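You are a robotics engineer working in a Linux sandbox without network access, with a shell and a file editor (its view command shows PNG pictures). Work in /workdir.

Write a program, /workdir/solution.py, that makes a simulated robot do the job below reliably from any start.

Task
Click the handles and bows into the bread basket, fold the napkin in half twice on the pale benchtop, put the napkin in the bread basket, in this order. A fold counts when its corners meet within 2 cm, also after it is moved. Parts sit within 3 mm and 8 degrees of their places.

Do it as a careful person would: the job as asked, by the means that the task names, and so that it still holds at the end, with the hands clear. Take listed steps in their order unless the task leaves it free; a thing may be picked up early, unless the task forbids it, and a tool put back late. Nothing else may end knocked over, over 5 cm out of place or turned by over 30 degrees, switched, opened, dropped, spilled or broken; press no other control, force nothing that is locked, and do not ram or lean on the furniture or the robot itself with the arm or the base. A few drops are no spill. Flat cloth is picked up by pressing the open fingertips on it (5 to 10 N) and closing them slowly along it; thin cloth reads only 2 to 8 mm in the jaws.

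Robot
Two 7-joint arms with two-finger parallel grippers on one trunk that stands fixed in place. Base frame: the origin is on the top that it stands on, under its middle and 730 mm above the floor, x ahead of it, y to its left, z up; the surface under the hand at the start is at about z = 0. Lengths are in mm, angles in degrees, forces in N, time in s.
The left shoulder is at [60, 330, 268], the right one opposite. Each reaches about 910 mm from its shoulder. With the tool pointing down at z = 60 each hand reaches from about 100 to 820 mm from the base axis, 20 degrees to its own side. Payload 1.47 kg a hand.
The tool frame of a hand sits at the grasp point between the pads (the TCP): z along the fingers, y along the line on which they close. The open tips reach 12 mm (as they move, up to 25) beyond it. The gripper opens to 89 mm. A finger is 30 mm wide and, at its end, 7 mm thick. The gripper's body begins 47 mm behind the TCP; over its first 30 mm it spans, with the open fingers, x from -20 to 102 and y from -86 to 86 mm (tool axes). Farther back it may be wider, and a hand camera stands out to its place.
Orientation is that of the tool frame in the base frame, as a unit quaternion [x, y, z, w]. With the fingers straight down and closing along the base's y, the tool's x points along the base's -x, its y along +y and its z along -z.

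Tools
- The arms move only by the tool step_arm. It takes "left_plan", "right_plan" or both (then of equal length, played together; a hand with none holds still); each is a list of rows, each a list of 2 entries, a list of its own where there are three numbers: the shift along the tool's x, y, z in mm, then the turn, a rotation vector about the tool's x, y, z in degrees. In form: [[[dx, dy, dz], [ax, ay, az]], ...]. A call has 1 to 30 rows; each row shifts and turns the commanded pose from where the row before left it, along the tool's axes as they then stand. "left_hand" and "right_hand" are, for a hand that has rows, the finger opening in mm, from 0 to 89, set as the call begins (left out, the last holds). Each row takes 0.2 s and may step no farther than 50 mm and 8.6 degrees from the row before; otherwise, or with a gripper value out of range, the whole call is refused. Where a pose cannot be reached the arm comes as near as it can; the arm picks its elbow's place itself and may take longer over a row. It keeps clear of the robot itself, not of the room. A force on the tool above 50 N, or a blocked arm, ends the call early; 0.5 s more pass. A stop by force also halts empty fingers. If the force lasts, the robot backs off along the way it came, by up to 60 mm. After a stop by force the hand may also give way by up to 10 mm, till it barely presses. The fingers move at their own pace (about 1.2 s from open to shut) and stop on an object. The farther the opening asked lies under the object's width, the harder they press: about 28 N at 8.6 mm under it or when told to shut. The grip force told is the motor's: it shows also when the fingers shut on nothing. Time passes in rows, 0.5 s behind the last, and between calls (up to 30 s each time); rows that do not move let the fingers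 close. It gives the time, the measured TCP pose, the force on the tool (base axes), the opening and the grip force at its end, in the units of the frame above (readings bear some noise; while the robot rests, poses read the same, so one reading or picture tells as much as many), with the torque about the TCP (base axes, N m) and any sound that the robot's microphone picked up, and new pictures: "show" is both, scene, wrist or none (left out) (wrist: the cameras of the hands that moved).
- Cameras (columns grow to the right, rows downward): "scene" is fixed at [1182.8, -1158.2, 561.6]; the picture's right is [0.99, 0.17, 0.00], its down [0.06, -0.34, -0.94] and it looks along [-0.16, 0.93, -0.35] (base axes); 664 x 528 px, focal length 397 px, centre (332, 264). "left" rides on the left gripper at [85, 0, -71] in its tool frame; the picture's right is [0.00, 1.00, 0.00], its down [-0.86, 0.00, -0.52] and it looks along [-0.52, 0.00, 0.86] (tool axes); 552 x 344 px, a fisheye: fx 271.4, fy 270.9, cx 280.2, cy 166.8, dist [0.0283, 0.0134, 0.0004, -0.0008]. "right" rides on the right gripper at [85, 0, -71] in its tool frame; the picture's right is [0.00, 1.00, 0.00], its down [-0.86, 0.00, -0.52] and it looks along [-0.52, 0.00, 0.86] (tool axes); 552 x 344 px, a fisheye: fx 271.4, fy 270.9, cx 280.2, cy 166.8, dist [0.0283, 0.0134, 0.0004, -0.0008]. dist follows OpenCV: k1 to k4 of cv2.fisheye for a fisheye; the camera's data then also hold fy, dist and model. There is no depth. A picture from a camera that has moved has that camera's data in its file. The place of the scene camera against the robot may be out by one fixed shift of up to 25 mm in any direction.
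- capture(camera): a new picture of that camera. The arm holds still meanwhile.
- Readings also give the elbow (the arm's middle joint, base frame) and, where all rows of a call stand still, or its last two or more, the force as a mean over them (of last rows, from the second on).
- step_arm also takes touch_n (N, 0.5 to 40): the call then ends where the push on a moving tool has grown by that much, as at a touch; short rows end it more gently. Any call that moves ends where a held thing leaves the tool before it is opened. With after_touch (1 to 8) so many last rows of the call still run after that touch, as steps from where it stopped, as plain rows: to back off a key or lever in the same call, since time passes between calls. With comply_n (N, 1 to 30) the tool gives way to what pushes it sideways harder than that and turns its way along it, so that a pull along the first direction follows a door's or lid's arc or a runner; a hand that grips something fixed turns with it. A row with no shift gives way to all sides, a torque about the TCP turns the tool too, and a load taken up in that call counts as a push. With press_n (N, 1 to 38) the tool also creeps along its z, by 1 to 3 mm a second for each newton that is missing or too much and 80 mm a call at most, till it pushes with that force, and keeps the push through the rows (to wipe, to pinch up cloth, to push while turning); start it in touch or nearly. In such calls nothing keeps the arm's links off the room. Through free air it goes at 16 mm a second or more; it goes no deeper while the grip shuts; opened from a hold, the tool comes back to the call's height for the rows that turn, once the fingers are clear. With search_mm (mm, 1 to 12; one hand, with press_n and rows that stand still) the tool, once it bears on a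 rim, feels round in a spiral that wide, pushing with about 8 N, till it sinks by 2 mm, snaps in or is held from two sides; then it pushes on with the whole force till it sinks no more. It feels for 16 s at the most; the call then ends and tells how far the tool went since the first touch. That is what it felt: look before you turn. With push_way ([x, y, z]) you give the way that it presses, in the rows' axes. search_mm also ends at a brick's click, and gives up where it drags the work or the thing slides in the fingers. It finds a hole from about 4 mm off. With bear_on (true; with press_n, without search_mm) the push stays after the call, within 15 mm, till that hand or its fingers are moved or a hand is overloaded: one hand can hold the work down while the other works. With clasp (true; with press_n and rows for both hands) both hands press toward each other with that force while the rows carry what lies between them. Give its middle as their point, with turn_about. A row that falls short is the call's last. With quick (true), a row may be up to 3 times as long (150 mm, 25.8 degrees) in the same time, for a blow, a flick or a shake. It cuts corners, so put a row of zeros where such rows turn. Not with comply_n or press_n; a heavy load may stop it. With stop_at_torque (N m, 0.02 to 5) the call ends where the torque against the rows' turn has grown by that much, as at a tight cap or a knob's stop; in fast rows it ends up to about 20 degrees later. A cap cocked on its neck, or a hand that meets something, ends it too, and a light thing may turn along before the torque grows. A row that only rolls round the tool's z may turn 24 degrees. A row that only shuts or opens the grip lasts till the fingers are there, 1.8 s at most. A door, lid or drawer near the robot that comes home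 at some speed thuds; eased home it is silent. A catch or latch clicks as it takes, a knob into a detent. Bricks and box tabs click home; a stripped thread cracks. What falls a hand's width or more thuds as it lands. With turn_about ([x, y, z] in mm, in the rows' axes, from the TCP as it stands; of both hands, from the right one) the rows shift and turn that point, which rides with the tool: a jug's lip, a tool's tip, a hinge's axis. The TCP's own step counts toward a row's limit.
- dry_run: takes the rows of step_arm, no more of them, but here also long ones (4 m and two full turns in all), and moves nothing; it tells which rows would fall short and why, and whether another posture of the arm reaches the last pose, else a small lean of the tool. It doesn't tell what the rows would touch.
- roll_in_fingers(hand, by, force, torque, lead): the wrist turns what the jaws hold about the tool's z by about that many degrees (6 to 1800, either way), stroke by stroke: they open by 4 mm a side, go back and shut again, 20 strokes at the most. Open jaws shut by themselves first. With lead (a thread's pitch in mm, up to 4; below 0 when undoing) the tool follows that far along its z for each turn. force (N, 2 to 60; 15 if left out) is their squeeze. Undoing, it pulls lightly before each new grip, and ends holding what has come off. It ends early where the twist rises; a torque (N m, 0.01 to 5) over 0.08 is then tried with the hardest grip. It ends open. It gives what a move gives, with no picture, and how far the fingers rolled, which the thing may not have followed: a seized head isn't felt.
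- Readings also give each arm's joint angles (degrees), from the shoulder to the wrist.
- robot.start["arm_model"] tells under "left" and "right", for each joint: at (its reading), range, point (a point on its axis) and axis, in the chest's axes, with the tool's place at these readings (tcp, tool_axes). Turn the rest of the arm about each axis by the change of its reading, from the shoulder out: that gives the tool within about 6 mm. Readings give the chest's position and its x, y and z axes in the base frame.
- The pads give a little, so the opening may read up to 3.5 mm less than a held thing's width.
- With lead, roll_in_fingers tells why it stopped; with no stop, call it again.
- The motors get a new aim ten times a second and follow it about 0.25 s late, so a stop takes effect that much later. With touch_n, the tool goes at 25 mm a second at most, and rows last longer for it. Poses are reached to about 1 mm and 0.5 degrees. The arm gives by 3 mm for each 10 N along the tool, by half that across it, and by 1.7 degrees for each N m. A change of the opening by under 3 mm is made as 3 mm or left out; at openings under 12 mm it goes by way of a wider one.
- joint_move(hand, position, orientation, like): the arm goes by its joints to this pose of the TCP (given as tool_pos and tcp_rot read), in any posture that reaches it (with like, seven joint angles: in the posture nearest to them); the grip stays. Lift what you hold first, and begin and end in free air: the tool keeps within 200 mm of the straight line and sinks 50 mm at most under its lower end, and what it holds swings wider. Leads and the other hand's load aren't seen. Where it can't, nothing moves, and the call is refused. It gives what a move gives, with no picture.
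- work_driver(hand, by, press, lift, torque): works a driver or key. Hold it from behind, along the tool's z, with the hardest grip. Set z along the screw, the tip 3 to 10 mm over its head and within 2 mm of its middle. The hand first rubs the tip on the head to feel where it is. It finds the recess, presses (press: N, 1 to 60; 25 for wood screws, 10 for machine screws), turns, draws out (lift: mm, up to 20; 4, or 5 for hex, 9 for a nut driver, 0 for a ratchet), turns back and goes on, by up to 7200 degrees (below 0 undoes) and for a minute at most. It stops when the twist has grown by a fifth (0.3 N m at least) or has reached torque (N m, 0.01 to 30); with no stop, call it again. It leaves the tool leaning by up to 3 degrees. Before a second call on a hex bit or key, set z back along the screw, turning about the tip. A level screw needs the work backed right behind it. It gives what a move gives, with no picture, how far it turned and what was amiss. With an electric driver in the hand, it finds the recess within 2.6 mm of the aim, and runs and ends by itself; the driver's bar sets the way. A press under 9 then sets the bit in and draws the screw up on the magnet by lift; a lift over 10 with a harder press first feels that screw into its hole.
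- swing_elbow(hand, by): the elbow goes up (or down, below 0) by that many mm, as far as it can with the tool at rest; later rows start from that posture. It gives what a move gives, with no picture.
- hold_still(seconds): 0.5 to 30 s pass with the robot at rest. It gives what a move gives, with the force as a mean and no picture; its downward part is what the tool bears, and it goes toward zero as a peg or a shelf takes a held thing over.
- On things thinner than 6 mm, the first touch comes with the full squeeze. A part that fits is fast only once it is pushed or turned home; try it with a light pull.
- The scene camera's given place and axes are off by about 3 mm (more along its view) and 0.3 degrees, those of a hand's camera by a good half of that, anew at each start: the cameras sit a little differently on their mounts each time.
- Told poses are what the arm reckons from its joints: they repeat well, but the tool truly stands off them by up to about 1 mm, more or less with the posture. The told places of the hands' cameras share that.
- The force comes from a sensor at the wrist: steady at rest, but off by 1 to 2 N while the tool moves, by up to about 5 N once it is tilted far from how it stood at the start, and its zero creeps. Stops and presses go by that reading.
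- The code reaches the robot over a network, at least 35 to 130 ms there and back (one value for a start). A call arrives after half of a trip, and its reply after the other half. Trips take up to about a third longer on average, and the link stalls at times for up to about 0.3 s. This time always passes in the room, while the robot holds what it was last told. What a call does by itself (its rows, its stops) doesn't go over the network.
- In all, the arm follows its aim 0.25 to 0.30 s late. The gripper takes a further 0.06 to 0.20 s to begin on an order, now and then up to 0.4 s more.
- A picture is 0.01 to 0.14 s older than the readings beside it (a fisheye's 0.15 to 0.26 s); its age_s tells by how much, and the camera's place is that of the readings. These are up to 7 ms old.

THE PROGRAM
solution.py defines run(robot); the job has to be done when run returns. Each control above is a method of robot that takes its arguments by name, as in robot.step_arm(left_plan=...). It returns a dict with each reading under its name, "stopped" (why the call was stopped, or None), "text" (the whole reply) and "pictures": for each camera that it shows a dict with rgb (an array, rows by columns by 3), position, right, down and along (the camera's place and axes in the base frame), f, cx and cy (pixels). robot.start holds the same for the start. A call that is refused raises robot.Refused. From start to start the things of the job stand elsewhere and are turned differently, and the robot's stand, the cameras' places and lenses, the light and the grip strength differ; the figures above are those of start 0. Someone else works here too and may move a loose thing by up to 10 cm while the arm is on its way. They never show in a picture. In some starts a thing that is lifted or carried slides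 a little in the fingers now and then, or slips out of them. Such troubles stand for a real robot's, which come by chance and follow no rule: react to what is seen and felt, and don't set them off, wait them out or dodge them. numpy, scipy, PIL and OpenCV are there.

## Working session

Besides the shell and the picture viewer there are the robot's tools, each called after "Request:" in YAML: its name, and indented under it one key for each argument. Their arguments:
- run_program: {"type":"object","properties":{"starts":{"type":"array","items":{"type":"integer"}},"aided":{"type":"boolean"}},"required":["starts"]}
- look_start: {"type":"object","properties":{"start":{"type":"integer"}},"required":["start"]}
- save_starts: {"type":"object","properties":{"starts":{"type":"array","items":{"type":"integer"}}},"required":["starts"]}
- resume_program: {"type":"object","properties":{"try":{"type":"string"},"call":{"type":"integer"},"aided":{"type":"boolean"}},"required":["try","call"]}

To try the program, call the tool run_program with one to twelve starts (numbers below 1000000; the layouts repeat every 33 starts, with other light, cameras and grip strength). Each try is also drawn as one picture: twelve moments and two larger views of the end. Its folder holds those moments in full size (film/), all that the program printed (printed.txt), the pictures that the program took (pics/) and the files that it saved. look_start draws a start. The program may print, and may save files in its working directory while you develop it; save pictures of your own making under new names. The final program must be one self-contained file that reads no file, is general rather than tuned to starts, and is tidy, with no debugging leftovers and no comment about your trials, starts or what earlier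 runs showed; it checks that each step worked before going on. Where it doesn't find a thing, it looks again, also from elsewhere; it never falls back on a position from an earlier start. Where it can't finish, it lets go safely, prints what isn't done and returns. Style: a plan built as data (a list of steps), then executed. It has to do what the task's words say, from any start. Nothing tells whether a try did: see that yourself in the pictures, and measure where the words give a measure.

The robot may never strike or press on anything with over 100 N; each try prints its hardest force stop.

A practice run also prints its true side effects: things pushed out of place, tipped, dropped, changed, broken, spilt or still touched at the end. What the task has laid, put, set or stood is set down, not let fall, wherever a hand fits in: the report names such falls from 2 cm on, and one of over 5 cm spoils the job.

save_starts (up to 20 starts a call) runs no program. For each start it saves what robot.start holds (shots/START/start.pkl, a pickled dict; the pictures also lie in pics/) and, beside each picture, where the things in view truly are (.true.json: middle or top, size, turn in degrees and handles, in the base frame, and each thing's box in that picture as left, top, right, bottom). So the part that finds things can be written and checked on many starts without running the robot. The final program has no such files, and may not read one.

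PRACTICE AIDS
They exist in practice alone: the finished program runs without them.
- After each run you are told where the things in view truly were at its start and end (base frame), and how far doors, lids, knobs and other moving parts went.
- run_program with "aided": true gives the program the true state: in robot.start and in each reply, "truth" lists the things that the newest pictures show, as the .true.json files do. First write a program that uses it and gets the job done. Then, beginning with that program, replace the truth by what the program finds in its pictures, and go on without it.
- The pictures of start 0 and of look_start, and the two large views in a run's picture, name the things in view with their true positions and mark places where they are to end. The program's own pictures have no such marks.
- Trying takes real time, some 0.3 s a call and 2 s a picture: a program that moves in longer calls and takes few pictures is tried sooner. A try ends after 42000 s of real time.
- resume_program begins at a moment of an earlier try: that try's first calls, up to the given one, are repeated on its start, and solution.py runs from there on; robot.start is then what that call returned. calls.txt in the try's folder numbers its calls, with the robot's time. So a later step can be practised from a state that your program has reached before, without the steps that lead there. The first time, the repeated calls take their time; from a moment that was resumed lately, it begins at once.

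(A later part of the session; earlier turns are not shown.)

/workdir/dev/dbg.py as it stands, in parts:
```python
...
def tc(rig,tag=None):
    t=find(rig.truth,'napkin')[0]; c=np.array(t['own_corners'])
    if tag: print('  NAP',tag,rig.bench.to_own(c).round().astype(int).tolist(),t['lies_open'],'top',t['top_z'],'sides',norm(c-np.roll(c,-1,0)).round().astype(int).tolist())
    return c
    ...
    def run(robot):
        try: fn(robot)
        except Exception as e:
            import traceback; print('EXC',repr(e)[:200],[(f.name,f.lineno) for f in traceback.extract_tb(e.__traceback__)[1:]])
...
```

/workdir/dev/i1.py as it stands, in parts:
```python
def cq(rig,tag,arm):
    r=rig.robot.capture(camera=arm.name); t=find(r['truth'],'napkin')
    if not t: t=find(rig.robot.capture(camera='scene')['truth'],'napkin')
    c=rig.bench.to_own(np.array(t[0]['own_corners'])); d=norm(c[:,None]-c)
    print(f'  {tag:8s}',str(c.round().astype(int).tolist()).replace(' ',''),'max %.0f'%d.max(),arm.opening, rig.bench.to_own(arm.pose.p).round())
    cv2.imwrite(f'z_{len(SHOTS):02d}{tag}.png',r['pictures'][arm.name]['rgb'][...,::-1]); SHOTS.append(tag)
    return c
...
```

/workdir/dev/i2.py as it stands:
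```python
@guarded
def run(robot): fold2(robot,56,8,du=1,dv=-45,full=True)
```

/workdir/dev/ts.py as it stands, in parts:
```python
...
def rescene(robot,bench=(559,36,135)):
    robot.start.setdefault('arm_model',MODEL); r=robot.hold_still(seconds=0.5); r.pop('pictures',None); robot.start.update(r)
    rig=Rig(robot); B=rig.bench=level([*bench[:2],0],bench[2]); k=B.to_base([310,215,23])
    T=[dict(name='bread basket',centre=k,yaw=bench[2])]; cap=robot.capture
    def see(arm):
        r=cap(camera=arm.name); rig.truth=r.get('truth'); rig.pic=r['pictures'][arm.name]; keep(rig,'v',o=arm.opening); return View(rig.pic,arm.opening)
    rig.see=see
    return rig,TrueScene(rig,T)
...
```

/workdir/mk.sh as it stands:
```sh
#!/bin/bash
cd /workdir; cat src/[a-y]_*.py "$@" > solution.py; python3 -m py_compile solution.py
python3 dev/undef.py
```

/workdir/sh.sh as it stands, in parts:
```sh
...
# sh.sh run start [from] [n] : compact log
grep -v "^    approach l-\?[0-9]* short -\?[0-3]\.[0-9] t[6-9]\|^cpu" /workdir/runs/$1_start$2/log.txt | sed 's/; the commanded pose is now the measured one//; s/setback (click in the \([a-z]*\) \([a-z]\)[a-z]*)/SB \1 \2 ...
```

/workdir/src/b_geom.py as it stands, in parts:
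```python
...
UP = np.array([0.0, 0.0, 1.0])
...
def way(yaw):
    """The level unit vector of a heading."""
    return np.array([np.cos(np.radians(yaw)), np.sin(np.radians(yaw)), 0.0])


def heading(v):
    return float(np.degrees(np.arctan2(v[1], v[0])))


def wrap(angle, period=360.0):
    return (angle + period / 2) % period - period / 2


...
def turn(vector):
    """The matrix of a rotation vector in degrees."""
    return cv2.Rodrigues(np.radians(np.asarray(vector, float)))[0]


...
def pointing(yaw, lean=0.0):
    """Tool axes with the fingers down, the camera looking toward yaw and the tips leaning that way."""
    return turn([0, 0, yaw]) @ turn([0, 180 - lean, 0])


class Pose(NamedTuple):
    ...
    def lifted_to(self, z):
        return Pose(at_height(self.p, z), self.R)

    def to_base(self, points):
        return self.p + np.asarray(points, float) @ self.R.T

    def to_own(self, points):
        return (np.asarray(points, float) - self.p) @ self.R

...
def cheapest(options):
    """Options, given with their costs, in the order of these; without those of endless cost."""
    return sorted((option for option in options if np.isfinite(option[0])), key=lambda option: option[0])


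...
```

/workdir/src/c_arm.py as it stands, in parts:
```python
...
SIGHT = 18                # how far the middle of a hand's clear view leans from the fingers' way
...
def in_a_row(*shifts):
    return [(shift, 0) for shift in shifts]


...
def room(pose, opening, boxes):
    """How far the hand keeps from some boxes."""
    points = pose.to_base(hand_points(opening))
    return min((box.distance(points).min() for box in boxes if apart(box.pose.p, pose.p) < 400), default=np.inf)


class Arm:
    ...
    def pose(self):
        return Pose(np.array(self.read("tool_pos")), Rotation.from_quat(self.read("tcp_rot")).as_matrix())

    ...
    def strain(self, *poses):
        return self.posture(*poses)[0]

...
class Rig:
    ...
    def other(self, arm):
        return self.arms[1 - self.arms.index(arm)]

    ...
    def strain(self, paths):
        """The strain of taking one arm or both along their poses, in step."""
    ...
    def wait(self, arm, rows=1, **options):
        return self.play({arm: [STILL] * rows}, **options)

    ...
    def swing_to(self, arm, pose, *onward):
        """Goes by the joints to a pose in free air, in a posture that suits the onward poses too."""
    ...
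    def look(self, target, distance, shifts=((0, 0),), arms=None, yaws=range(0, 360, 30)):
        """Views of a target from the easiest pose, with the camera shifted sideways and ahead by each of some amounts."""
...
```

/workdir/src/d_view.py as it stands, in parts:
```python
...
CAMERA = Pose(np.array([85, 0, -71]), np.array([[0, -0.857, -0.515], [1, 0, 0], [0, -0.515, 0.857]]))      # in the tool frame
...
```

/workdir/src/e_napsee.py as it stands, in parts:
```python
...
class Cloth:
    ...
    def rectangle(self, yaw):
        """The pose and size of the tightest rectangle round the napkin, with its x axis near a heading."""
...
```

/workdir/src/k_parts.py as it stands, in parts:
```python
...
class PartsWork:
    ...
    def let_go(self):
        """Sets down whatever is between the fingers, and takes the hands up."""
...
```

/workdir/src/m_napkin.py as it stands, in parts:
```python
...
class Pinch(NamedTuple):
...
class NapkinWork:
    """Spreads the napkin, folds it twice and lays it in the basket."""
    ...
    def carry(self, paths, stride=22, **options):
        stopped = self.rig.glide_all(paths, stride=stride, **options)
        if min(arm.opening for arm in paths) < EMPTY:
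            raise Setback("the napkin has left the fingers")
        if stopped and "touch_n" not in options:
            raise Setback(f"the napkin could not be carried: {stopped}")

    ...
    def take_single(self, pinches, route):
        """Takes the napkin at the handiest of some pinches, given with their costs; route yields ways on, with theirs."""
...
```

```bash
cd /workdir && cat > dev/j1.py <<'EOF'
def side_view(rig,tag,arm,target,dist=260):
    o=rig.other(arm); arm.stays=True
    best=[]
    for yaw in range(0,360,30):
        for slant in (60,75):
            R=pointing(yaw,slant-SIGHT); eye=target+dist*(np.cos(np.radians(slant))*UP-np.sin(np.radians(slant))*way(yaw)); P=Pose(eye-R@CAMERA.p,R)
            if room(P,0,rig.boxes)>20: best.append((o.strain(P),P))
    rig.swing_to(o,cheapest(best)[0][1]); arm.stays=False
    cq(rig,tag,o)
def corner_hang(robot,s=25,inset=27,ang=0,w=58,flip=False,bench=(520,230,90)):
    rig,scene=rescene(robot,bench=bench); N=NapkinWork(scene); B=rig.bench
    scene.napkin_at=B.to_base([30,125,0]); N.look(330,in_a_row(-60,60)); sq,size=N.cloth.rectangle(scene.yaw+90); c=tc(rig)
    hem=np.sign(sq.to_own(c)[:,1].mean()); print('size',size,'hem',hem)
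    p=sq.to_base([size[0]/2-inset,-hem*(size[1]/2-s),0]); pinch=Pinch(p,heading(sq.R[:,1])-hem*ang,w)
    out=heading(p-c.mean(0))
    def route(arm,pinch,pose):
        R=turn([0,0,wrap(scene.yaw+90+180*flip-out)])@pose.R
        for aside in (0,40,-40):
            yield abs(aside)/50,[pose.lifted_to(240)]+[Pose(B.to_base([aside,v,z]),R) for v,z in [(90,240),(-25,235),(-25,165),(50,150),(190,55),(225,36)]]
    arm,on=N.take_single([(0,pinch)],route); cq(rig,'pinched',arm)
    N.carry({arm:on[:1]},stride=15); rig.wait(arm,3); cq(rig,'lifted',arm)
    N.carry({arm:on[1:4]},stride=15); rig.wait(arm,3); cq(rig,'edge',arm)
    cv2.imwrite('z_scene.png',robot.capture(camera='scene')['pictures']['scene']['rgb'][...,::-1])
    N.carry({arm:on[4:]},stride=15); N.let_go([arm]); scene.napkin_at=B.to_base([0,130,0]); N.look(330,in_a_row(0)); cq(rig,'free',[a for a in rig.arms if not a.parked][0])
EOF
cat > x3.sh <<'EOF'
#!/bin/bash
cd /workdir; printf '@guarded\ndef run(robot): %s\n' "$1" > dev/i2.py; ./mk.sh dev/dbg.py dev/ts.py dev/i1.py dev/i3.py dev/j1.py dev/i2.py; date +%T
EOF
chmod +x x3.sh; ./x3.sh "corner_hang(robot)"; cat mont.py | head -20; cat last.sh
```

```text
checked
07:12:13
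import sys,cv2,numpy as np
def mont(files,out,cols=3,scale=1.0,labels=None):
    ims=[cv2.imread(f) if isinstance(f,str) else f for f in files]
    ims=[cv2.resize(i,None,fx=scale,fy=scale,interpolation=cv2.INTER_CUBIC if scale>1 else cv2.INTER_AREA) if scale!=1 else i.copy() for i in ims]
    h=max(i.shape[0] for i in ims); w=max(i.shape[1] for i in ims)
    rows=(len(ims)+cols-1)//cols
    M=np.zeros((rows*h,cols*w,3),np.uint8)
    for k,i in enumerate(ims):
        if i.ndim==2: i=cv2.cvtColor(i,cv2.COLOR_GRAY2BGR)
        l=labels[k] if labels else (files[k][-28:] if isinstance(files[k],str) else str(k))
        cv2.putText(i,l,(4,14),0,0.45,(0,255,255),1)
        M[k//cols*h:k//cols*h+i.shape[0],k%cols*w:k%cols*w+i.shape[1]]=i
    cv2.imwrite(out,M)
if __name__=='__main__':
    mont(sys.argv[4:],sys.argv[1],int(sys.argv[2]),float(sys.argv[3]))
#!/bin/bash
cd /workdir; d=$(ls -d runs/* | tail -1); echo $d; cat $d/printed.txt | cut -c1-${1:-300}
```

Request:
resume_program:
  try: "057_start17"
  call: 134
  aided: true

```text
start 17: the program ran to its end; ended at 301 s after 35 calls; force stops 0; side effects: none; picture: runs/108_start17/film.png
truly, at the start (base frame, mm): rope handle middle [399.0, -200.0, 44.0], turned 99.0 degrees; rope handle middle [392.0, -151.0, 44.0], turned 99.0 degrees; twine bow middle [305.0, 10.0, 19.0], turned 176.0 degrees; twine bow middle [409.0, -37.0, 25.0], turned 99.0 degrees; twine bow middle [418.0, 35.0, 19.0], turned 180.0 degrees; napkin middle [253.0, 190.0, 14.0], its own corners [[396.0, 155.0, 1.0], [322.0, 159.0, 1.0], [102.0, 259.0, 1.0], [259.0, 126.0, 1.0]], 31% lying open; pale benchtop top [120.0, 230.0, 0.0], turned 90.0 degrees; bread basket top [305.0, 540.0, 5.0], turned 90.0 degrees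; bread basket middle [305.0, 540.0, 23.0], turned 90.0 degrees; handle board middle [382.0, -92.0, 11.0], turned 99.0 degrees
truly, at the end (base frame, mm): rope handle middle [399.0, -200.0, 44.0], turned 99.0 degrees; rope handle middle [392.0, -151.0, 44.0], turned 99.0 degrees; twine bow middle [305.0, 10.0, 19.0], turned 176.0 degrees; twine bow middle [409.0, -37.0, 25.0], turned 99.0 degrees; twine bow middle [418.0, 35.0, 19.0], turned 180.0 degrees; napkin middle [357.0, 244.0, 7.0], its own corners [[466.0, 242.0, 8.0], [446.0, 236.0, 2.0], [462.0, 212.0, 4.0], [461.0, 235.0, 5.0]], 26% lying open; pale benchtop top [120.0, 230.0, 0.0], turned 90.0 degrees; bread basket top [305.0, 540.0, 5.0], turned 90.0 degrees; handle board middle [382.0, -92.0, 11.0], turned 99.0 degrees; bread basket middle [305.0, 540.0, 23.0], turned 90.0 degrees; dyed twine ball middle [-105.0, 795.0, 31.0], turned -50.0 degrees
size [174.  160.5] hem -1.0
  pinched  [[97,61,2],[78,64,3],[65,40,4],[87,60,4]] max 38 3.3 [-22. 175.  32.]
  lifted   [[68,140,79],[41,146,86],[34,147,62],[57,139,82]] max 39 3.3 [-23. 174. 239.]
  edge     [[34,-111,3],[25,-86,10],[21,-80,-14],[25,-103,7]] max 38 3.3 [ -1. -25. 165.]
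  free     [[12,54,8],[6,74,2],[-18,58,4],[5,59,5]] max 31 0.0 [-15. 213. 276.]
```

```bash
cd /workdir && ls runs/108_start17 && python3 mont.py /tmp/m.png 3 0.8 runs/108_start17/z_*.png
```

```text
calls.txt
film
film.png
log.pkl
pics
printed.txt
solution.py
z_00pinched.png
z_01lifted.png
z_02edge.png
z_03free.png
z_scene.png
```

View /tmp/m.png

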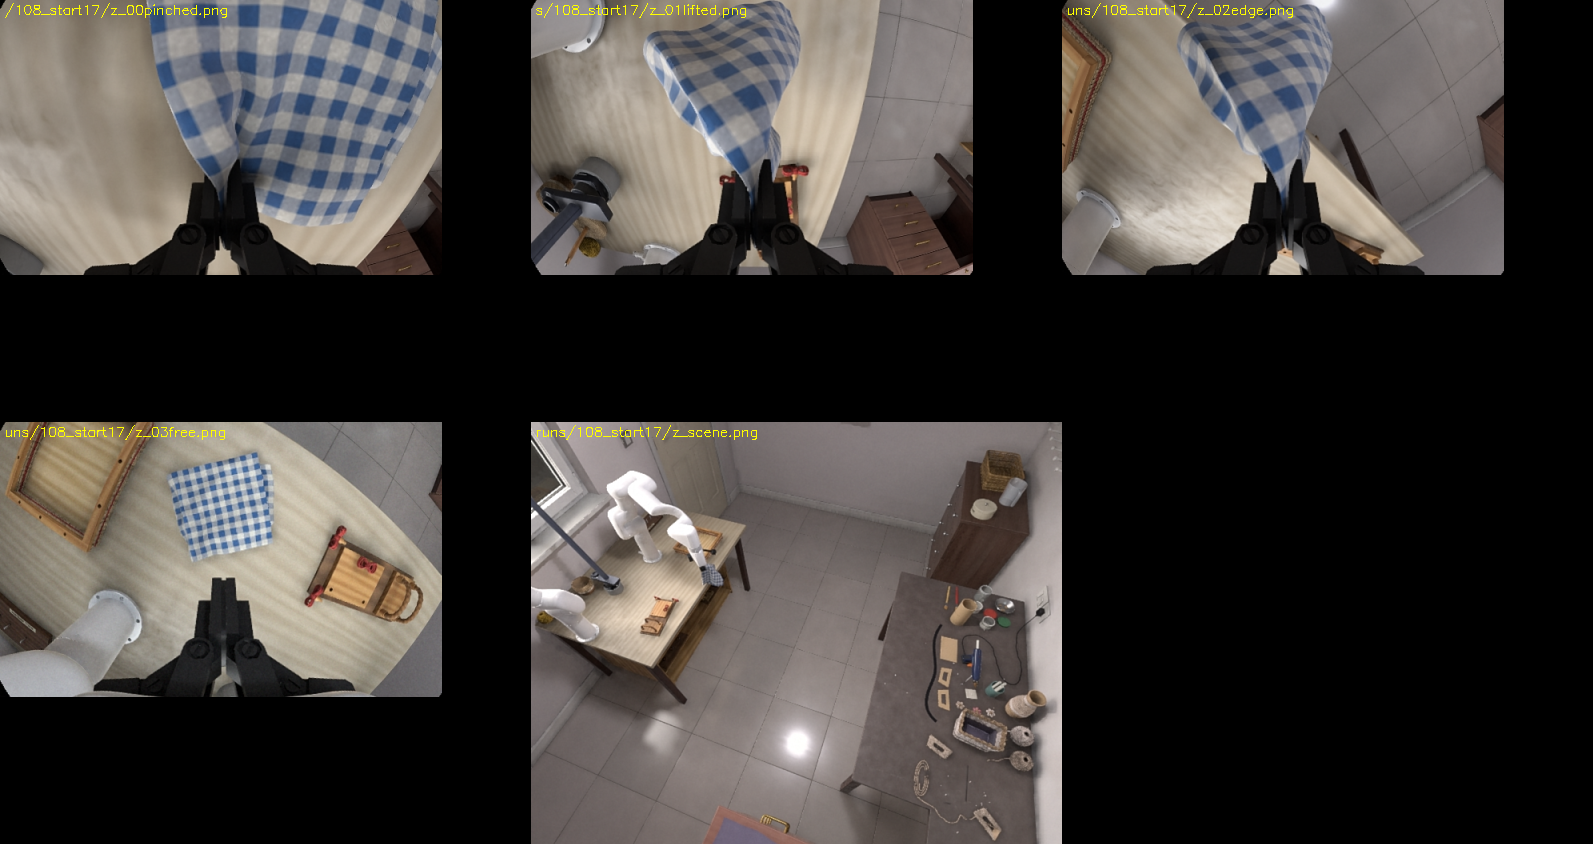

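```bash
cd /workdir && for r in $(seq -w 58 82); do d=runs/0${r}_start17; echo "$r $(tail -1 $d/solution.py | sed 's/def run(robot): //; s/robot,//')"; grep -E "pinched|shut|lifted|free|ridge|stage|pre" $d/printed.txt | sed 's/\[ *[-0-9. ]*\]$//' | cut -c1-100; done
```

```text
58 fold2(58,8)
  pinched  [[-126,43,6],[138,49,4],[145,52,1],[-122,48,3]] max 271 3.3 
  lifted   [[11,35,49],[27,52,44],[21,59,23],[8,48,45]] max 37 3.3 
  free     [[110,47,7],[95,51,2],[89,27,4],[101,47,5]] max 29 34.5 
59 fold2(58,18,full=False)
  pinched  [[-127,39,4],[140,48,5],[152,50,1],[-122,44,3]] max 279 9.9 
  lifted   [[3,54,29],[28,74,11],[93,93,5],[-75,107,6]] max 169 9.3 
60 fold2(58,4,full=False)
  pinched  [[-126,38,6],[140,48,5],[147,50,1],[-122,43,4]] max 273 4.5 
  lifted   [[10,49,41],[25,56,42],[23,62,20],[10,54,42]] max 28 4.5 
61 fold2(76,7,full=False)
  pinched  [[-119,41,6],[138,47,3],[140,49,1],[-114,46,4]] max 259 8.1 
  lifted   [[3,53,45],[22,66,37],[84,112,4],[-86,136,6]] max 172 8.1 
62 fold2(58,7,du=8,full=False)
  pinched  [[-131,40,4],[148,52,3],[152,54,1],[-126,45,2]] max 283 9.9 
  lifted   [[3,52,27],[51,59,41],[94,94,5],[-63,115,6]] max 158 9.9 
63 fold2(46,7,full=False)
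  pinched  [[-127,42,6],[150,52,4],[156,54,1],[-124,47,3]] max 283 2.1 
  lifted   [[-7,57,39],[23,59,31],[26,85,7],[-15,97,20]] max 55 2.1 
64 fold2(58,7,du=-8,full=False)
  pinched  [[-116,31,3],[142,49,4],[147,50,1],[-111,36,2]] max 264 2.7 
  lifted   [[-35,41,62],[5,54,41],[-13,49,44],[-22,56,60]] max 47 2.7 
65 fold2(50,7,pre=[(32,13)],full=False)
  pre      [[-148,43,6],[163,57,2],[163,58,1],[-144,47,4]] max 311 49.5 
  pinched  [[-128,46,7],[145,70,2],[146,71,1],[-125,50,4]] max 275 2.4 
  lifted   [[4,67,32],[22,73,38],[15,96,28],[-13,96,22]] max 45 2.4 
66 fold2(44,7,pre=[(40,14)],du=3,full=False)
  pre      [[-139,39,4],[154,50,2],[154,51,1],[-135,44,3]] max 293 43.5 
  pinched  [[-122,38,5],[141,51,2],[141,52,1],[-118,43,3]] max 263 3.6 
  lifted   [[0,46,38],[18,51,43],[17,57,42],[0,54,39]] max 21 3.6 
67 fold2(44,7,pre=[(42,14)],du=-2)
  pre      [[-139,39,4],[155,52,3],[158,53,1],[-134,44,3]] max 297 44.1 
  pinched  [[-115,38,6],[137,51,4],[143,54,1],[-111,42,4]] max 259 2.7 
  lifted   [[-24,59,47],[3,58,46],[6,59,29],[-10,62,51]] max 35 2.7 
  free     [[105,57,9],[107,58,3],[94,39,4],[101,60,6]] max 23 34.5 
68 fold2(44,7,pre=[(42,14)],du=7,full=False)
  pre      [[-137,39,4],[152,49,2],[152,50,1],[-133,44,3]] max 289 43.5 
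  pinched  [[-120,39,6],[136,48,3],[138,49,1],[-116,44,4]] max 258 7.2 
  lifted   [[12,52,36],[28,57,50],[25,62,41],[13,57,39]] max 22 6.9 
69 fold3([(52,0)],du=1)
  stage    [[-129,39,6],[141,49,5],[149,50,1],[-124,44,3]] max 278 5.1 
  lifted   [[5,45,38],[23,52,42],[19,59,17],[6,51,39]] max 29 5.1 
70 fold3([(52,0)],du=1)
  stage    [[-128,40,6],[135,47,4],[149,51,1],[-124,45,3]] max 277 3.6 
  lifted   [[1,42,43],[11,56,41],[16,67,18],[2,50,43]] max 38 3.6 
71 fold3([(52,0)],du=1,dv=-9,rounds=0)
  stage    [[-125,36,6],[140,47,5],[152,50,1],[-121,41,3]] max 277 3.6 
  lifted   [[2,39,43],[17,48,45],[16,54,20],[1,49,42]] max 31 3.6 
72 fold3([(46,14),(56,0)],du=1,dv=-9,rounds=0)
  stage    [[-140,39,4],[148,46,2],[147,48,1],[-135,44,2]] max 288 13.5 
  stage    [[-121,41,7],[127,44,5],[133,46,1],[-118,44,5]] max 254 9.9 
  lifted   [[-12,44,39],[16,46,56],[100,99,4],[-81,119,6]] max 182 9.9 
73 fold3([(50,46,42,38,34,29,23,15,0)],du=1,rounds=0)
  stage    [[-127,38,6],[138,49,5],[150,52,1],[-122,44,3]] max 277 3.6 
  lifted   [[0,42,41],[13,48,43],[14,61,18],[0,50,40]] max 33 3.6 
74 fold3([(44,14),(36,0)],du=0,dv=0,rounds=0)
  stage    [[-140,40,4],[153,46,4],[159,49,1],[-135,45,2]] max 299 13.2 
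  stage    [[-126,39,4],[145,47,4],[154,52,1],[-121,44,3]] max 280 9.9 
  lifted   [[-8,59,42],[45,60,32],[99,102,3],[-66,86,5]] max 166 9.9 
75 fold3([(44,14),(40,0)],du=0,dv=-30,rounds=0,full=True)
  stage    [[-137,33,5],[148,41,2],[148,42,1],[-133,38,3]] max 285 13.5 
  stage    [[-120,24,8],[131,36,5],[140,39,1],[-125,32,4]] max 265 2.4 
  lifted   [[4,28,49],[15,39,48],[13,42,37],[0,37,36]] max 21 2.4 
  free     [[102,59,2],[81,59,1],[84,50,3],[84,45,4]] max 23 33.6 
76 fold4(52,24,F=9,up=2,du=1)
  ridge    [[-137,37,5],[152,51,2],[152,52,1],[-132,42,3]] max 289 23.7 
  shut     [[-127,38,6],[142,52,5],[149,54,1],[-122,43,4]] max 277 3.6 
  lifted   [[4,43,39],[19,53,40],[19,66,15],[2,54,37]] max 36 3.6 
77 fold5([(46,20),(80,46)],up=2,du=1)
  ridge    [[-139,39,3],[157,52,2],[156,53,1],[-133,43,2]] max 296 20.1 
  ridge    [[-122,41,4],[145,52,2],[144,53,1],[-116,45,2]] max 267 44.4 
  shut     [[-120,42,7],[145,51,2],[145,52,1],[-115,45,5]] max 265 9.6 
  lifted   [[-24,57,51],[37,48,48],[66,122,1],[-35,138,1]] max 124 9.6 
78 globals().update(QUIET=True); fold5([(38,13),(38,13)],F=10,up=1,du=1)
  ridge    [[-134,37,3],[152,55,2],[153,56,1],[-130,42,2]] max 288 11.1 
  ridge    [[-130,35,4],[156,59,2],[156,61,1],[-125,40,3]] max 287 12.9 
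  shut     [[-124,35,6],[151,74,4],[155,73,1],[-119,39,3]] max 282 2.7 
  lifted   [[-10,38,43],[22,72,27],[19,79,17],[-2,50,40]] max 57 2.7 
79 globals().update(QUIET=True); fold5([(38,13),(38,13)],F=10,up=1,du=-3,dv=-12)
  ridge    [[-137,36,5],[149,48,4],[156,52,1],[-132,41,3]] max 293 9.6 
  ridge    [[-129,34,4],[146,47,4],[154,52,1],[-124,38,3]] max 284 12.3 
  shut     [[-129,34,4],[145,47,4],[153,52,1],[-124,38,3]] max 283 10.5 
  lifted   [[-10,43,35],[10,55,21],[136,92,4],[-110,109,6]] max 247 10.5 
80 fold2(38,12,du=1,full=False)
  pinched  [[-135,39,2],[153,53,2],[153,54,1],[-129,43,1]] max 288 2.1 
  lifted   [[-6,45,24],[35,67,25],[85,110,4],[-65,111,6]] max 150 2.1 
81 fold2(56,8,du=1,dv=38,full=True)
  pinched  [[-141,62,4],[151,67,3],[152,66,1],[-135,66,2]] max 293 2.7 
  lifted   [[-16,89,18],[39,103,25],[2,116,1],[2,86,22]] max 57 2.7 
  free     [[110,22,1],[109,87,2],[58,5,4],[109,29,1]] max 97 33.9 
82 fold2(56,8,du=1,dv=-45,full=True)
  pinched  [[-123,30,4],[125,36,2],[144,43,1],[-119,35,2]] max 267 4.5 
  lifted   [[-28,31,53],[31,51,50],[26,26,25],[0,27,48]] max 62 4.5 
  free     [[85,54,8],[52,58,1],[92,38,5],[81,54,6]] max 45 34.5 
```

```bash
cd /workdir && for s in 13 14 17 18 2 20 4; do echo "== $s"; sed '/STEP fold the/,$d' runs/057_start$s/log.txt | sed 's/ d\[[^]]*\]//; s/ rect .*//' | cut -c1-150 | head -32; done
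```

```text
== 13
  NAP t12 [[-81,207,1],[-77,278,1],[66,479,1],[-81,370,1]] area 0.28
   seen [('c2:3', 0.987), ('c3:5', 0.924), ('c0:3', 0.897)]
   pinch r c0:27 [-72. 233.] 2.4
  NAP t66 [[-95,346,7],[-17,174,1],[96,119,2],[1,168,1]] area 0.31
   pinch l c3:42 [ 31. 138.] 3.2
   pair span 232 [0, 90] [3.2, 2.4]
   seen []
  while spreading: the two hands do not get at the napkin
  NAP t138 [[-134,345,1],[54,184,1],[178,208,45],[37,206,1]] area 0.41
   seen []
   pinch r c0:67 [-104.  285.] 2.7
  NAP t184 [[-119,298,2],[21,165,21],[21,104,1],[16,171,1]] area 0.29
   pinch l c3:41 [ 39. 204.] 1.9
   pair span 189 [-90, 90] [1.9, 2.7]
   seen [('c3:6', 0.961), ('c1:19', 0.934)]
  while spreading: the two hands do not get at the napkin
  NAP t247 [[-70,290,4],[115,280,5],[124,87,1],[-172,104,1]] area 0.73
   seen [('c2:11', 0.946), ('c3:4', 0.94)]
   pinch l c2:22 [110. 104.] 1.9
   pinch r c3:26 [-156.  124.] 1.9
   pair span 266 [0, 0] [1.9, 1.9]
  NAP t314 [[-166,33,1],[142,23,1],[161,315,13],[-146,292,6]] area 0.96
   seen [('c1:4', 0.961), ('c2:9', 0.956), ('c0:3', 0.956), ('c3:26', 0.948)]
done: spread the napkin
== 14
  NAP t25 [[-13,257,9],[-10,322,1],[153,498,1],[-27,419,1]] area 0.32
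   seen [('c2:4', 0.989), ('c3:1', 0.965), ('c0:4', 0.841)]
   bad pinch 1.1
   pinch l c1:55 [ 45. 319.] 2.5
  NAP t92 [[53,271,18],[71,204,15],[18,116,1],[-44,261,14]] area 0.28
   pinch r c2:53 [ 20. 168.] 2.5
   pair span 179 [90, 0] [2.0, 2.5]
   seen [('c1:4', 0.94)]
  while spreading: the two hands do not get at the napkin
  NAP t158 [[140,266,20],[-13,194,14],[-176,272,9],[18,254,1]] area 0.34
   seen [('c1:4', 0.944)]
   pinch l c1:27 [ -1. 218.] 2.5
  NAP t203 [[-35,203,1],[105,333,3],[0,111,6],[-82,22,1]] area 0.46
   bad pinch 1.1
   pinch r c2:61 [-52. 142.] 1.7
   pair span 243 [270, 0] [2.5, 1.7]
   !! joint_move 257.6 stopped (left hand): the held thing left the tool; the commanded pose is now the measured one
   seen []
  while spreading: the two hands do not get at the napkin
setback (spread the napkin): the napkin is not in view
setback (spread the napkin): the napkin is not in view
== 17
  NAP t13 [[-75,124,1],[-71,198,1],[29,418,1],[-104,261,1]] area 0.32
   seen [('c2:4', 0.986), ('c3:2', 0.932), ('c0:2', 0.913), ('c0:65', 0.841)]
   pinch r c3:30 [-84. 284.] 2.1
  NAP t55 [[-52,229,1],[10,66,4],[102,176,5],[-100,341,5]] area 0.45
   bad pinch 0.3
   pinch l c2:35 [ 72. 192.] 2.1
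   pair span 223 [90, 90] [2.1, 2.1]
   seen []
  while spreading: the two hands do not get at the napkin
  NAP t146 [[-164,47,1],[152,55,1],[113,323,1],[-156,338,1]] area 1.01
   seen [('c0:3', 0.978), ('c1:4', 0.956)]
done: spread the napkin
== 18
  NAP t12 [[-65,268,1],[-51,322,1],[77,538,1],[-38,403,9]] area 0.27
   seen [('c2:5', 0.984), ('c0:7', 0.879)]
   pinch l c0:24 [-42. 276.] 2.5
  NAP t60 [[88,337,38],[-34,174,1],[-118,148,1],[67,168,1]] area 0.41
   pinch r c1:33 [-45. 143.] 3.2
   pair span 238 [90, 0] [2.5, 3.2]
   seen [('c1:5', 0.94), ('c2:97', 0.873)]
   pinch r c3:13 [-26. 152.] 2.8
   pair span 241 [0, 0] [2.5, 2.8]
  NAP t161 [[147,284,18],[-146,285,5],[-131,30,7],[-137,325,16]] area 0.48
   seen []
   pinch l c0:44 [106. 302.] 2.8
  NAP t204 [[105,347,14],[-5,166,21],[14,43,1],[-50,166,33]] area 0.35
   pinch r c1:63 [ 24. 110.] 2.5
   pair span 230 [90, -180] [2.8, 2.5]
   seen []
  while spreading: the two hands do not get at the napkin
  NAP t265 [[173,342,4],[-19,271,1],[-160,299,1],[-1,158,1]] area 0.32
   seen [('c2:4', 0.953), ('c3:6', 0.938), ('c2:52', 0.877)]
   pinch l c3:25 [ 17. 175.] 1.5
  NAP t309 [[41,206,14],[-2,-20,25],[32,192,2],[131,339,19]] area 0.56
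   pinch r c2:80 [-29. 140.] 1.5
   pair span 230 [90, 0] [1.5, 1.5]
   seen [('c0:113', 0.914)]
  while spreading: the two hands do not get at the napkin
  NAP t371 [[-62,214,8],[-167,166,25],[53,51,5],[157,312,4]] area 0.69
   seen [('c2:5', 0.975), ('c1:36', 0.909)]
   pinch l c2:25 [47. 75.] 2.0
  NAP t413 [[-120,49,32],[35,195,1],[92,331,29],[-17,181,1]] area 0.34
   pinch r c3:57 [-53. 137.] 2.8
   pair span 247 [90, 0] [2.0, 2.8]
   seen []
== 2
  NAP t20 [[-122,225,1],[-91,294,1],[52,484,1],[-128,379,1]] area 0.31
   seen [('c2:3', 0.988), ('c3:3', 0.983), ('c0:2', 0.923), ('c0:79', 0.863)]
   pinch r c3:28 [-102.  392.] 1.9
  NAP t72 [[-28,186,1],[18,5,1],[-30,248,1],[-100,333,1]] area 0.40
   pinch l c0:65 [ 15. 137.] 1.5
   pair span 224 [0, 90] [1.5, 1.9]
   seen []
  while spreading: the two hands do not get at the napkin
  NAP t132 [[10,75,4],[173,223,9],[23,149,1],[-132,330,1]] area 0.51
   seen [('c1:1', 0.983), ('c0:3', 0.97), ('c3:29', 0.938)]
   pinch r c0:32 [  2. 106.] 2.2
  NAP t181 [[-98,342,2],[8,144,1],[35,50,1],[19,187,2]] area 0.40
   pinch l c3:16 [ 34. 180.] 3.3
   pair span 202 [0, 90] [3.0, 1.9]
   seen []
  while spreading: the two hands do not get at the napkin
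  NAP t239 [[-115,344,4],[131,275,1],[195,51,6],[93,300,1]] area 0.55
   seen [('c2:6', 0.968), ('c3:45', 0.957), ('c2:58', 0.909), ('c0:8', 0.904)]
   pinch r c3:16 [ 92. 317.] 1.9
  NAP t285 [[-12,225,1],[-35,73,1],[53,193,1],[-86,308,1]] area 0.47
   pinch l c2:34 [ 19. 196.] 2.2
   pair span 181 [90, 90] [2.2, 1.9]
   seen [('c0:3', 0.967)]
  while spreading: the two hands do not get at the napkin
  NAP t345 [[-137,86,4],[135,118,1],[115,297,1],[-97,337,1]] area 0.75
   seen [('c0:4', 0.969), ('c3:28', 0.916)]
   pinch r c0:27 [-124.  109.] 1.9
  NAP t393 [[-100,337,3],[-46,153,1],[105,84,2],[12,218,1]] area 0.33
   pinch l c1:64 [ 14. 131.] 3.3
   pair span 227 [0, 90] [3.0, 1.9]
   seen []
  while spreading: the two hands do not get at the napkin
== 20
  NAP t12 [[-103,150,1],[-61,217,1],[104,410,1],[-68,336,1]] area 0.30
   seen [('c0:2', 0.938), ('c3:3', 0.935)]
   pinch l c0:29 [-78. 166.] 1.6
  NAP t60 [[88,344,31],[-70,182,1],[-20,90,1],[-7,141,1]] area 0.36
   pinch r c3:37 [-44. 136.] 2.8
   pair span 242 [90, 180] [1.6, 2.8]
   seen []
  while spreading: the two hands do not get at the napkin
  NAP t124 [[152,350,1],[-11,132,4],[-174,207,1],[-78,162,2]] area 0.50
   seen [('c1:2', 0.97), ('c3:4', 0.935), ('c2:41', 0.909)]
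   pinch l c1:27 [ -8. 159.] 2.5
  NAP t170 [[-49,209,1],[96,340,29],[70,252,2],[137,227,6]] area 0.29
   pinch r c3:116 [ 88. 122.] 9.9
   pair span 201 [90, 0] [2.5, 2.8]
   seen [('c2:1', 0.987), ('c3:117', 0.928)]
  while spreading: the two hands do not get at the napkin
  NAP t231 [[37,135,6],[160,341,25],[-21,141,1],[32,257,2]] area 0.38
   seen [('c2:3', 0.981), ('c0:2', 0.973), ('c3:126', 0.933)]
   pinch l c2:30 [ -5. 166.] 2.5
  NAP t277 [[-45,6,5],[-61,168,1],[92,340,28],[99,158,1]] area 0.42
   bad pinch 1.2
   pinch r c1:36 [-26. 166.] 3.1
   pair span 207 [90, 90] [2.5, 3.1]
   seen []
  while spreading: the two hands do not get at the napkin
  NAP t352 [[-110,254,1],[-106,329,27],[119,344,1],[-108,188,1]] area 0.35
   seen [('c3:59', 0.88)]
   pinch l c3:31 [-139.  191.] 1.9
  NAP t397 [[17,303,32],[74,272,1],[-1,118,1],[-16,176,1]] area 0.35
   pinch r c3:21 [-14. 155.] 1.6
   pair span 207 [90, 90] [3.1, 1.6]
   seen []
== 4
  NAP t12 [[-99,200,1],[-84,259,1],[73,439,1],[-67,358,7]] area 0.26
   seen [('c2:4', 0.98), ('c2:113', 0.934), ('c0:3', 0.892), ('c2:70', 0.885)]
   pinch l c2:34 [ 39. 440.] 2.0
  NAP t61 [[-111,60,4],[65,203,1],[96,339,26],[-30,206,3]] area 0.35
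   pinch r c3:56 [-17. 152.] 2.4
   pair span 212 [90, 0] [2.0, 2.4]
   seen []
  while spreading: the two hands do not get at the napkin
  NAP t116 [[-141,218,1],[-36,101,1],[131,339,1],[-78,310,1]] area 0.50
   seen [('c1:6', 0.97), ('c0:86', 0.911), ('c2:57', 0.906), ('c3:93', 0.896)]
   pinch l c1:25 [-36. 126.] 2.0
  NAP t160 [[23,157,2],[98,338,28],[-20,213,3],[29,31,2]] area 0.38
   pinch r c0:61 [-30. 126.] 3.2
   pair span 241 [90, 180] [2.0, 3.2]
   seen []
  while spreading: the two hands do not get at the napkin
  NAP t221 [[25,61,1],[149,336,1],[-62,189,1],[-210,236,2]] area 0.67
   seen [('c0:2', 0.979), ('c3:2', 0.977)]
   pinch l c0:28 [23. 89.] 2.0
   pinch r c3:27 [-185.  247.] 1.5
   pair span 262 [0, -180] [1.5, 1.5]
  NAP t292 [[145,273,5],[146,30,3],[-164,36,3],[-152,296,22]] area 0.91
   seen [('c1:2', 0.979), ('c2:2', 0.974), ('c3:25', 0.953)]
done: spread the napkin
```

```bash
cd /workdir && cat src/h_scene.py | sed -n 1,218p; cat src/d_view.py | sed -n 1,102p
```

```text
# ---------------------------------------------------------------- the scene

class Grip(NamedTuple):
    """A way to hold a part, in the part's frame."""
    point: tuple          # where the fingers take it
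    turns: list           # that take x to a line on which they may close, with their costs
    most_roll: int        # how far the hand may be rolled about that line against the pegs
    width: float          # the jaws read up to a quarter less
    opening: float        # with which they come and go
    face: np.ndarray      # points round the grip on which a pad may bear
    holds: list           # where the point may lie on the pads: off their middle and back from their tips
    under: float = np.inf      # the height that the fingertips have to stay under


class Kind(NamedTuple):
    name: str
    grips: list           # the best first
    shape: np.ndarray     # points on its outside
    rests: dict           # the tilts at which it may be let go on the bench, with their costs
    pegs: list            # where they begin
    doubt: tuple          # how far they may be off when it is held: along the rim and across it

    @property
    def box(self):
        return Box(level((self.shape.max(0) + self.shape.min(0)) / 2, 0), np.ptp(self.shape, axis=0) / 2)


FIRM = 4      # the cost of a grip that just bears setting a part in
STALK = np.outer((-4, -2, 0, 2, 4), UP)
BY_TOP = Grip((0, 0, 48.5), [(turn([angle, 0, 0]) @ turn([0, 0, 90]), abs(angle) / 10) for angle in (0, 20, -20)], 40,
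              11, 34, np.zeros((1, 3)), [(0, 14)])
BY_FOOT = Grip((40, 0, 12), [(np.eye(3), 0)], 120, 14, 30, STALK, [(0, 6), (10.5, 3.7), (-10.5, 3.7), (0, 3)])
BY_ROPE = Grip((0, 0, 48.5), [(turn([0, 90, 0]), FIRM)], 180, 11, 40, np.zeros((1, 3)), [(0, 10), (0, 5), (0, 2)])
BY_SIDES = Grip((0, 0, 0), [(turn([0, 0, 90]), 0)], 40, 18, 50, STALK, [(0, 9)])
BY_LOOPS = Grip((0, 0, 0), [(np.eye(3), 0)], 180, BOW_LENGTH, 58, np.array([(0, y, z) for y in range(-9, 10, 2) for z in (-3, -1, 1, 3)]),
                list(itertools.product((0, 6, -6, 11, -11, 15, -15), (8, 6.5, 5, 3.5, 2, 0, -2))))
BY_STEM = Grip((0, 0, -8), [(turn([0, 0, angle]), FIRM) for angle in range(0, 180, 30)], 180, 12, 24, STALK,
               list(itertools.product((0, 12, -12), (8, 5, 2, 0))), under=-4.5)
HANDLE = Kind("handle", [BY_TOP, BY_FOOT, BY_ROPE], ARCH, {HANDLE_REST: 0}, [(-40, 0, 0), (40, 0, 0)], (6, 3.5))
TWINE_BOW = Kind("bow", [BY_LOOPS, BY_STEM], BOW, {66: 0, 78: 0, 90: 1, 100: 10, 180: 30}, [(0, 0, -12)], (3, 5))
PEG_LENGTH = 11


class Seat:
    def __init__(self, name, kind, place):
        self.name, self.kind, self.place = name, kind, place      # place: of its part, in the basket's frame


SEATS = [Seat(f"{name} handle", HANDLE, level([x, 0, RIM_Z], 90)) for name, x in (("left", RIM), ("right", -RIM))] + [
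    Seat(f"{name} bow", TWINE_BOW, level([x, RIM, RIM_Z + 12], 0)) for name, x in (("left", 70), ("middle", 0), ("right", -70))]
RACK = [level([x, 0, 22], 90) for x in (-60, -110)]      # the handles on the board
BOARD_BOXES = [Box(level([0, 0, 4], 0), (130, 60, 4)), Box(level([50, 0, 11], 0), (57, 47, 11)), Box(level([-85, 0, 11], 0), (37, 52, 11))]
BASKET_BOXES = [Box(level([0, 0, 0], 0), (125, 125, 4))] + [
    Box(level(RIM * way(yaw) + RIM_Z / 2 * UP, yaw), (7.5, 125, RIM_Z / 2)) for yaw in (0, 90, 180, 270)]
LOOKOUTS = [(u, depth, 0) for depth in (200, 450) for u in (-340, 340, 0)]      # from these all of the bench is seen
CLOSE_UP = ((-70, -25), (70, -25), (0, 45))                                       # the camera's shifts for a look in depth
SWEEP = ((-70, -55), (70, -55), (70, 55), (-70, 55))


class Scene:
    """Finds things and keeps where they were last seen."""

    def __init__(self, rig):
        self.rig = rig
        self.board = self.basket = self.napkin_at = self.heap = None
        self.rack, self.racked = list(RACK), list(RACK)      # where on the board handles may stand, and where they do
        self.bows, self.filled = [], []                      # the loose bows, and the seats with a part

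    @property
    def yaw(self):
        return heading(self.rig.bench.R[:, 0])

    @property
    def area(self):
        """The frame, on the bench's front edge, of the free part beside the basket."""
        bench = self.rig.bench
        basket, board = bench.to_own([self.basket.p, self.board.p])[:, 0]
        return bench.shifted((basket + 310 * np.sign(board - basket)) * bench.R[:, 0])

    def basket_gap(self, points):
        return np.abs(self.basket.to_own(points)[..., :2]).max(-1) - 125

    def mark(self, without=None):
        """Tells the rig what stands on the bench, but for the part at a pose."""
        groups = [(self.board, BOARD_BOXES), (self.basket, BASKET_BOXES)] + [(bow, [TWINE_BOW.box]) for bow in self.bows]
        groups += [(self.board.carrying(place), [HANDLE.box]) for place in self.racked]
        groups += [(self.basket.carrying(seat.place), [seat.kind.box]) for seat in self.filled]
        self.rig.boxes = [Box(frame.carrying(box.pose), box.half) for frame, boxes in groups for box in boxes
                          if without is None or len(boxes) > 1 or norm(frame.p - without.p) > 10]
        self.rig.boxes += [self.heap] if self.heap else []

    def places(self, *first):
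        """Where to look for a thing: at these places, then all over the bench."""
        return [at_height(p, 0) for p in first] + list(self.rig.bench.to_base(LOOKOUTS))

    def find_bench(self):
        """Finds the bench's front edge and its ends; if need be, the hands turn their cameras."""
        rig = self.rig
        views = [View(rig.robot.start["pictures"][arm.name], arm.opening) for arm in rig.arms]
        for lean in (-25, 50, 0):
            bench, score = locate(views, BENCH_EDGES, level([450, 0, 0], 90), (1900, 1300), np.arange(-60, 61, 2))
            if score > 0.1:
                rig.bench = bench
                return
            rig.glide_all({arm: [turned(arm.pose, [0, lean, 0])] for arm in rig.arms})
            views += [rig.see(arm) for arm in rig.arms]
        raise Setback("the bench's edge is not in view")

    def survey(self):
        """Finds the bench and what is on it, and how the cameras sit on the hands."""
        self.find_bench()
        views, middle = [], self.rig.bench.carrying(level([0, 300, 0], 0))
        for row in np.reshape(self.places(), (2, -1, 3)):
            for place in row:
                with contextlib.suppress(Setback):
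                    views += self.rig.look(place, 400)
            self.board, board = locate(views, BOARD_EDGES, middle, (1200, 640), np.arange(0, 360, 4))
            self.basket, basket = locate(views, BASKET_EDGES, middle, (1200, 640), np.arange(-45, 45, 3))
            if min(board, basket) > 0.35:
                break
        self.napkin_at = middle.p
        with contextlib.suppress(Setback):
            pose, size = Cloth(views, middle, (1200, 640), 2).rectangle(self.yaw)
            self.napkin_at, self.heap = pose.p, Box(pose, (*size / 2, 40))
        self.mark()
        self.find_board()
        views = self.find_basket()
        self.basket = max((turned(self.basket, [0, 0, yaw]) for yaw in (0, 90, 180, 270)),
                          key=lambda pose: sum(dark_spot(views, p)[1] for p in pose.to_base(HOLES)))
        self.mark()
        for arm in sorted(self.rig.arms, key=lambda arm: arm.parked):
            views = []
            for yaw, distance in ((0, 240), (120, 330), (240, 280)):
                with contextlib.suppress(Setback):
                    views += self.rig.look(at_height(self.basket.p, RIM_Z), distance, arms=[arm], yaws=range(yaw, yaw + 90, 30))
            arm.mount = true_mount(views, self.basket)

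    def find(self, name, edges, last, turns, distance, **how):
        """The pose of a thing and a view from right above it."""
        places = self.places(last.p)
        while places and len(places) < 12:
            place = places.pop(0)
            with contextlib.suppress(Setback):
                views = self.rig.look(place, distance, **how)
                pose, score = locate(views, edges, Pose(place, last.R), (700, 700), turns)
                if score > 0.35 and apart(pose.p, place) < 50:
                    return pose, views
                places[:0] = [pose.p] if score > 0.35 else []
            distance = 340
        raise Setback(f"the {name} is nowhere to be seen")

    def find_board(self, **how):
        self.board, views = self.find("handle board", BOARD_EDGES, self.board, np.arange(0, 360, 4), 270, **how)
        self.mark()
        return views

    def find_basket(self, **how):
        self.basket, views = self.find("basket", BASKET_EDGES, self.basket, np.arange(-45, 45, 3), 330, shifts=((0, -40), (0, 60)), **how)
        self.mark()
        return views

    def find_seat(self, seat, arm, yaw):
        """Finds the basket and then, from close by, where exactly a seat's holes are."""
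        self.find_basket(arms=[arm])
        holes = self.basket.to_base(seat.place.to_base(seat.kind.pegs))
        with contextlib.suppress(Setback):
            views = self.rig.look(holes.mean(0), 210, arms=[arm], yaws=yaw + np.array([0, -30, 30, -60, 60]))
            spots, depths = zip(*(dark_spot(views, p) for p in holes))
            if min(depths) > DARK:
                self.basket = self.basket.shifted(np.mean(spots - holes, 0))

    def find_racked(self, **how):
        """Finds the board; a handle stands in its rack where no hole is seen empty. Of holes out of view nothing new is known."""
        views = self.find_board(**how)
        depths = [max(dark_spot(views, p)[1] for p in self.board.carrying(place).to_base(HANDLE.pegs)) for place in self.rack]
        self.racked = [place for place, depth in zip(self.rack, depths)
                       if depth < 0.4 and (depth > 0 or any(place is known for known in self.racked))]
        self.mark()

    def fallen_handle_near(self, place, distance, reach, least):
        views = self.rig.look(place, distance, SWEEP if distance > 250 else CLOSE_UP)
        for view, seat in itertools.product(views, self.filled):
            view.hide(self.basket.carrying(seat.place).to_base(seat.kind.shape))
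        guesses = [locate([view], ARCH_EDGES, level(place, 0), (2 * reach, 2 * reach), np.arange(0, 360, 10))[0] for view in views]
        handle, score = max((handle_at(views, guess) for guess in guesses), key=lambda found: found[1])
        if score < least:
            raise Setback("no handle lies there")
        return handle

    def find_fallen_handle(self, *first):
        """It is plain to see on the bench and in the basket, but faint on the board's wood."""
        plain = [(place, 280, 0.4) for place in self.places(*first, self.board.p, self.basket.p)]
        for place, reach, least in plain + [(self.board.p, 140, 0.2)]:
            with contextlib.suppress(Setback):
                handle = self.fallen_handle_near(place, 310, reach, least)
                return self.fallen_handle_near(at_height(handle.p, 0), 230, 80, least)
        raise Setback("the fallen handle is nowhere to be seen")

    def look_at_bows(self, place, distance):
        """Brings the loose bows round a place up to date; gives the bows, loose or not, that are close to it."""
        views = self.rig.look(place, distance, SWEEP if distance > 250 else CLOSE_UP)
        seen = [bow for bow in bows_in(views) if apart(bow.p, place) < 0.7 * distance]
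        seated = [self.basket.to_base(seat.place.p) for seat in self.filled]
        self.bows = [bow for bow in self.bows if apart(bow.p, place) > 0.25 * distance and all(apart(bow.p, new.p) > 20 for new in seen)]
        self.bows += [bow for bow in seen if all(norm(bow.p - p) > 30 for p in seated)]
        self.mark()
        return [bow for bow in seen if apart(bow.p, place) < 60]

    def find_bows(self, *first):
        """Looks round till it knows of a loose bow."""
        for place in self.places(*first, self.board.to_base([60, 0, 0]), self.basket.p):
            if not self.bows:
                with contextlib.suppress(Setback):
                    self.look_at_bows(place, 320)
        if not self.bows:
            raise Setback("no loose bow is to be seen")


# ---------------------------------------------------------------- pictures

CAMERA = Pose(np.array([85, 0, -71]), np.array([[0, -0.857, -0.515], [1, 0, 0], [0, -0.515, 0.857]]))      # in the tool frame


class View:
    """A hand camera's picture with its place."""

    def __init__(self, picture, opening, mount=level([0, 0, 0], 0)):
        self.rgb = picture["rgb"].astype(np.float32)
        self.eye = Pose(np.array(picture["position"], float),
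                        np.transpose([picture["right"], picture["down"], picture["along"]])).carrying(mount)
        self.focal = np.array([picture["f"], picture.get("fy", picture["f"])])
        self.centre = np.array([picture["cx"], picture["cy"]])
        self.dist = picture["dist"]
        self.tones = np.dstack([log_ratio(self.rgb, 1, 2), np.log(self.rgb.mean(-1) + 6)])      # warmth and brightness
        self.free = np.ones(self.rgb.shape[:2], np.float32)      # where the hand itself isn't in the way
        half, tip, tool = opening / 2, tip_depth(opening), self.eye.carrying(CAMERA.inverse())
        finger = [(x, y, z) for x in (-16, 16) for y, z in ((half, tip), (half + 8, tip), (half, -40), (half + 20, -25))]
        knuckle = [(x, y, z) for x in (-22, 22) for y, z in ((half, -28), (half + 20, -30), (0, -50), (52 + opening / 3, -58), (0, -70))]
        for part, side in itertools.product((finger, knuckle), (1, -1)):
            self.hide(tool.to_base(np.multiply(part, [1, side, 1])))

    def hide(self, points):
        """Leaves out the part of the picture that some points span."""
        hull = cv2.convexHull(self.pixels(points).astype(np.int32))
        cv2.polylines(cv2.fillPoly(self.free, [hull], 0), [hull], True, 0, 10)

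    def spread(self, angle):
        return 1 + sum(k * angle ** (2 * i + 2) for i, k in enumerate(self.dist))

    def pixels(self, points):
        own = self.eye.to_own(points)
        off = norm(own[..., :2]) + 1e-9
        angle = np.arctan2(off, own[..., 2])
        return self.centre + self.focal * own[..., :2] * (angle * self.spread(angle) / off)[..., None]

    def rays(self, pixels):
        flat = (np.asarray(pixels, float) - self.centre) / self.focal
        off = angle = norm(flat) + 1e-9
        for _ in range(6):
            angle = off / self.spread(angle)
        own = np.concatenate([flat * (np.sin(angle) / off)[..., None], np.cos(angle)[..., None]], -1)
        return own @ self.eye.R.T

    def on_level(self, pixels, z):
        rays = self.rays(pixels)
        return self.eye.p + rays * ((z - self.eye.p[2]) / np.minimum(rays[..., 2:], -1e-3))

    def sample(self, points, image=None):
        """The picture's values at a grid of points; zero outside it."""
        at = self.pixels(points).astype(np.float32)
        return cv2.remap(self.rgb if image is None else image, at[..., 0], at[..., 1], cv2.INTER_LINEAR)


class Plan:
    """A level grid of points, for redrawing views as seen from straight above."""

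    def __init__(self, frame, size, cell):
        self.frame, self.cell = frame, cell
        self.half = np.array(size) / 2
        x, y = np.meshgrid(*(np.arange(-h, h + cell / 2, cell) for h in self.half))
        self.points = frame.to_base(np.dstack([x, y, 0 * x]))

    def place(self, column_row):
        flat = np.asarray(column_row, float) * self.cell - self.half
        return self.frame.to_base(np.concatenate([flat, 0 * flat[..., :1]], -1))

    def index(self, points):
        return (self.frame.to_own(points)[..., :2] + self.half) / self.cell

    def disc(self, radius):
        size = 2 * round(radius / self.cell) + 1
        return cv2.getStructuringElement(cv2.MORPH_ELLIPSE, (size, size))

    def grow(self, mask, radius):
        change = cv2.dilate if radius > 0 else cv2.erode
        return change(mask.astype(np.uint8), self.disc(abs(radius))) > 0

    def draw(self, views):
        """Each point's colour from the view that is nearest to it, and where any view shows it."""
        rgb, best = np.zeros(self.points.shape, np.float32), np.full(self.points.shape[:2], np.inf)
        for view in views:
            far = np.where(view.sample(self.points, view.free) > 0.99, norm(self.points - view.eye.p), np.inf)
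            rgb[far < best] = view.sample(self.points)[far < best]
            best = np.minimum(best, far)
        return rgb, np.isfinite(best)


def log_ratio(rgb, over, under):
    return np.log((rgb[..., over] + 6) / (rgb[..., under] + 6))


def blur(image, sigma):
    return cv2.GaussianBlur(np.asarray(image, np.float32), (0, 0), sigma)


def largest(mask):
    labels, count = ndimage.label(mask)
    return labels == 1 + np.argmax(np.bincount(labels.ravel(), minlength=2)[1:]) if count else mask
```

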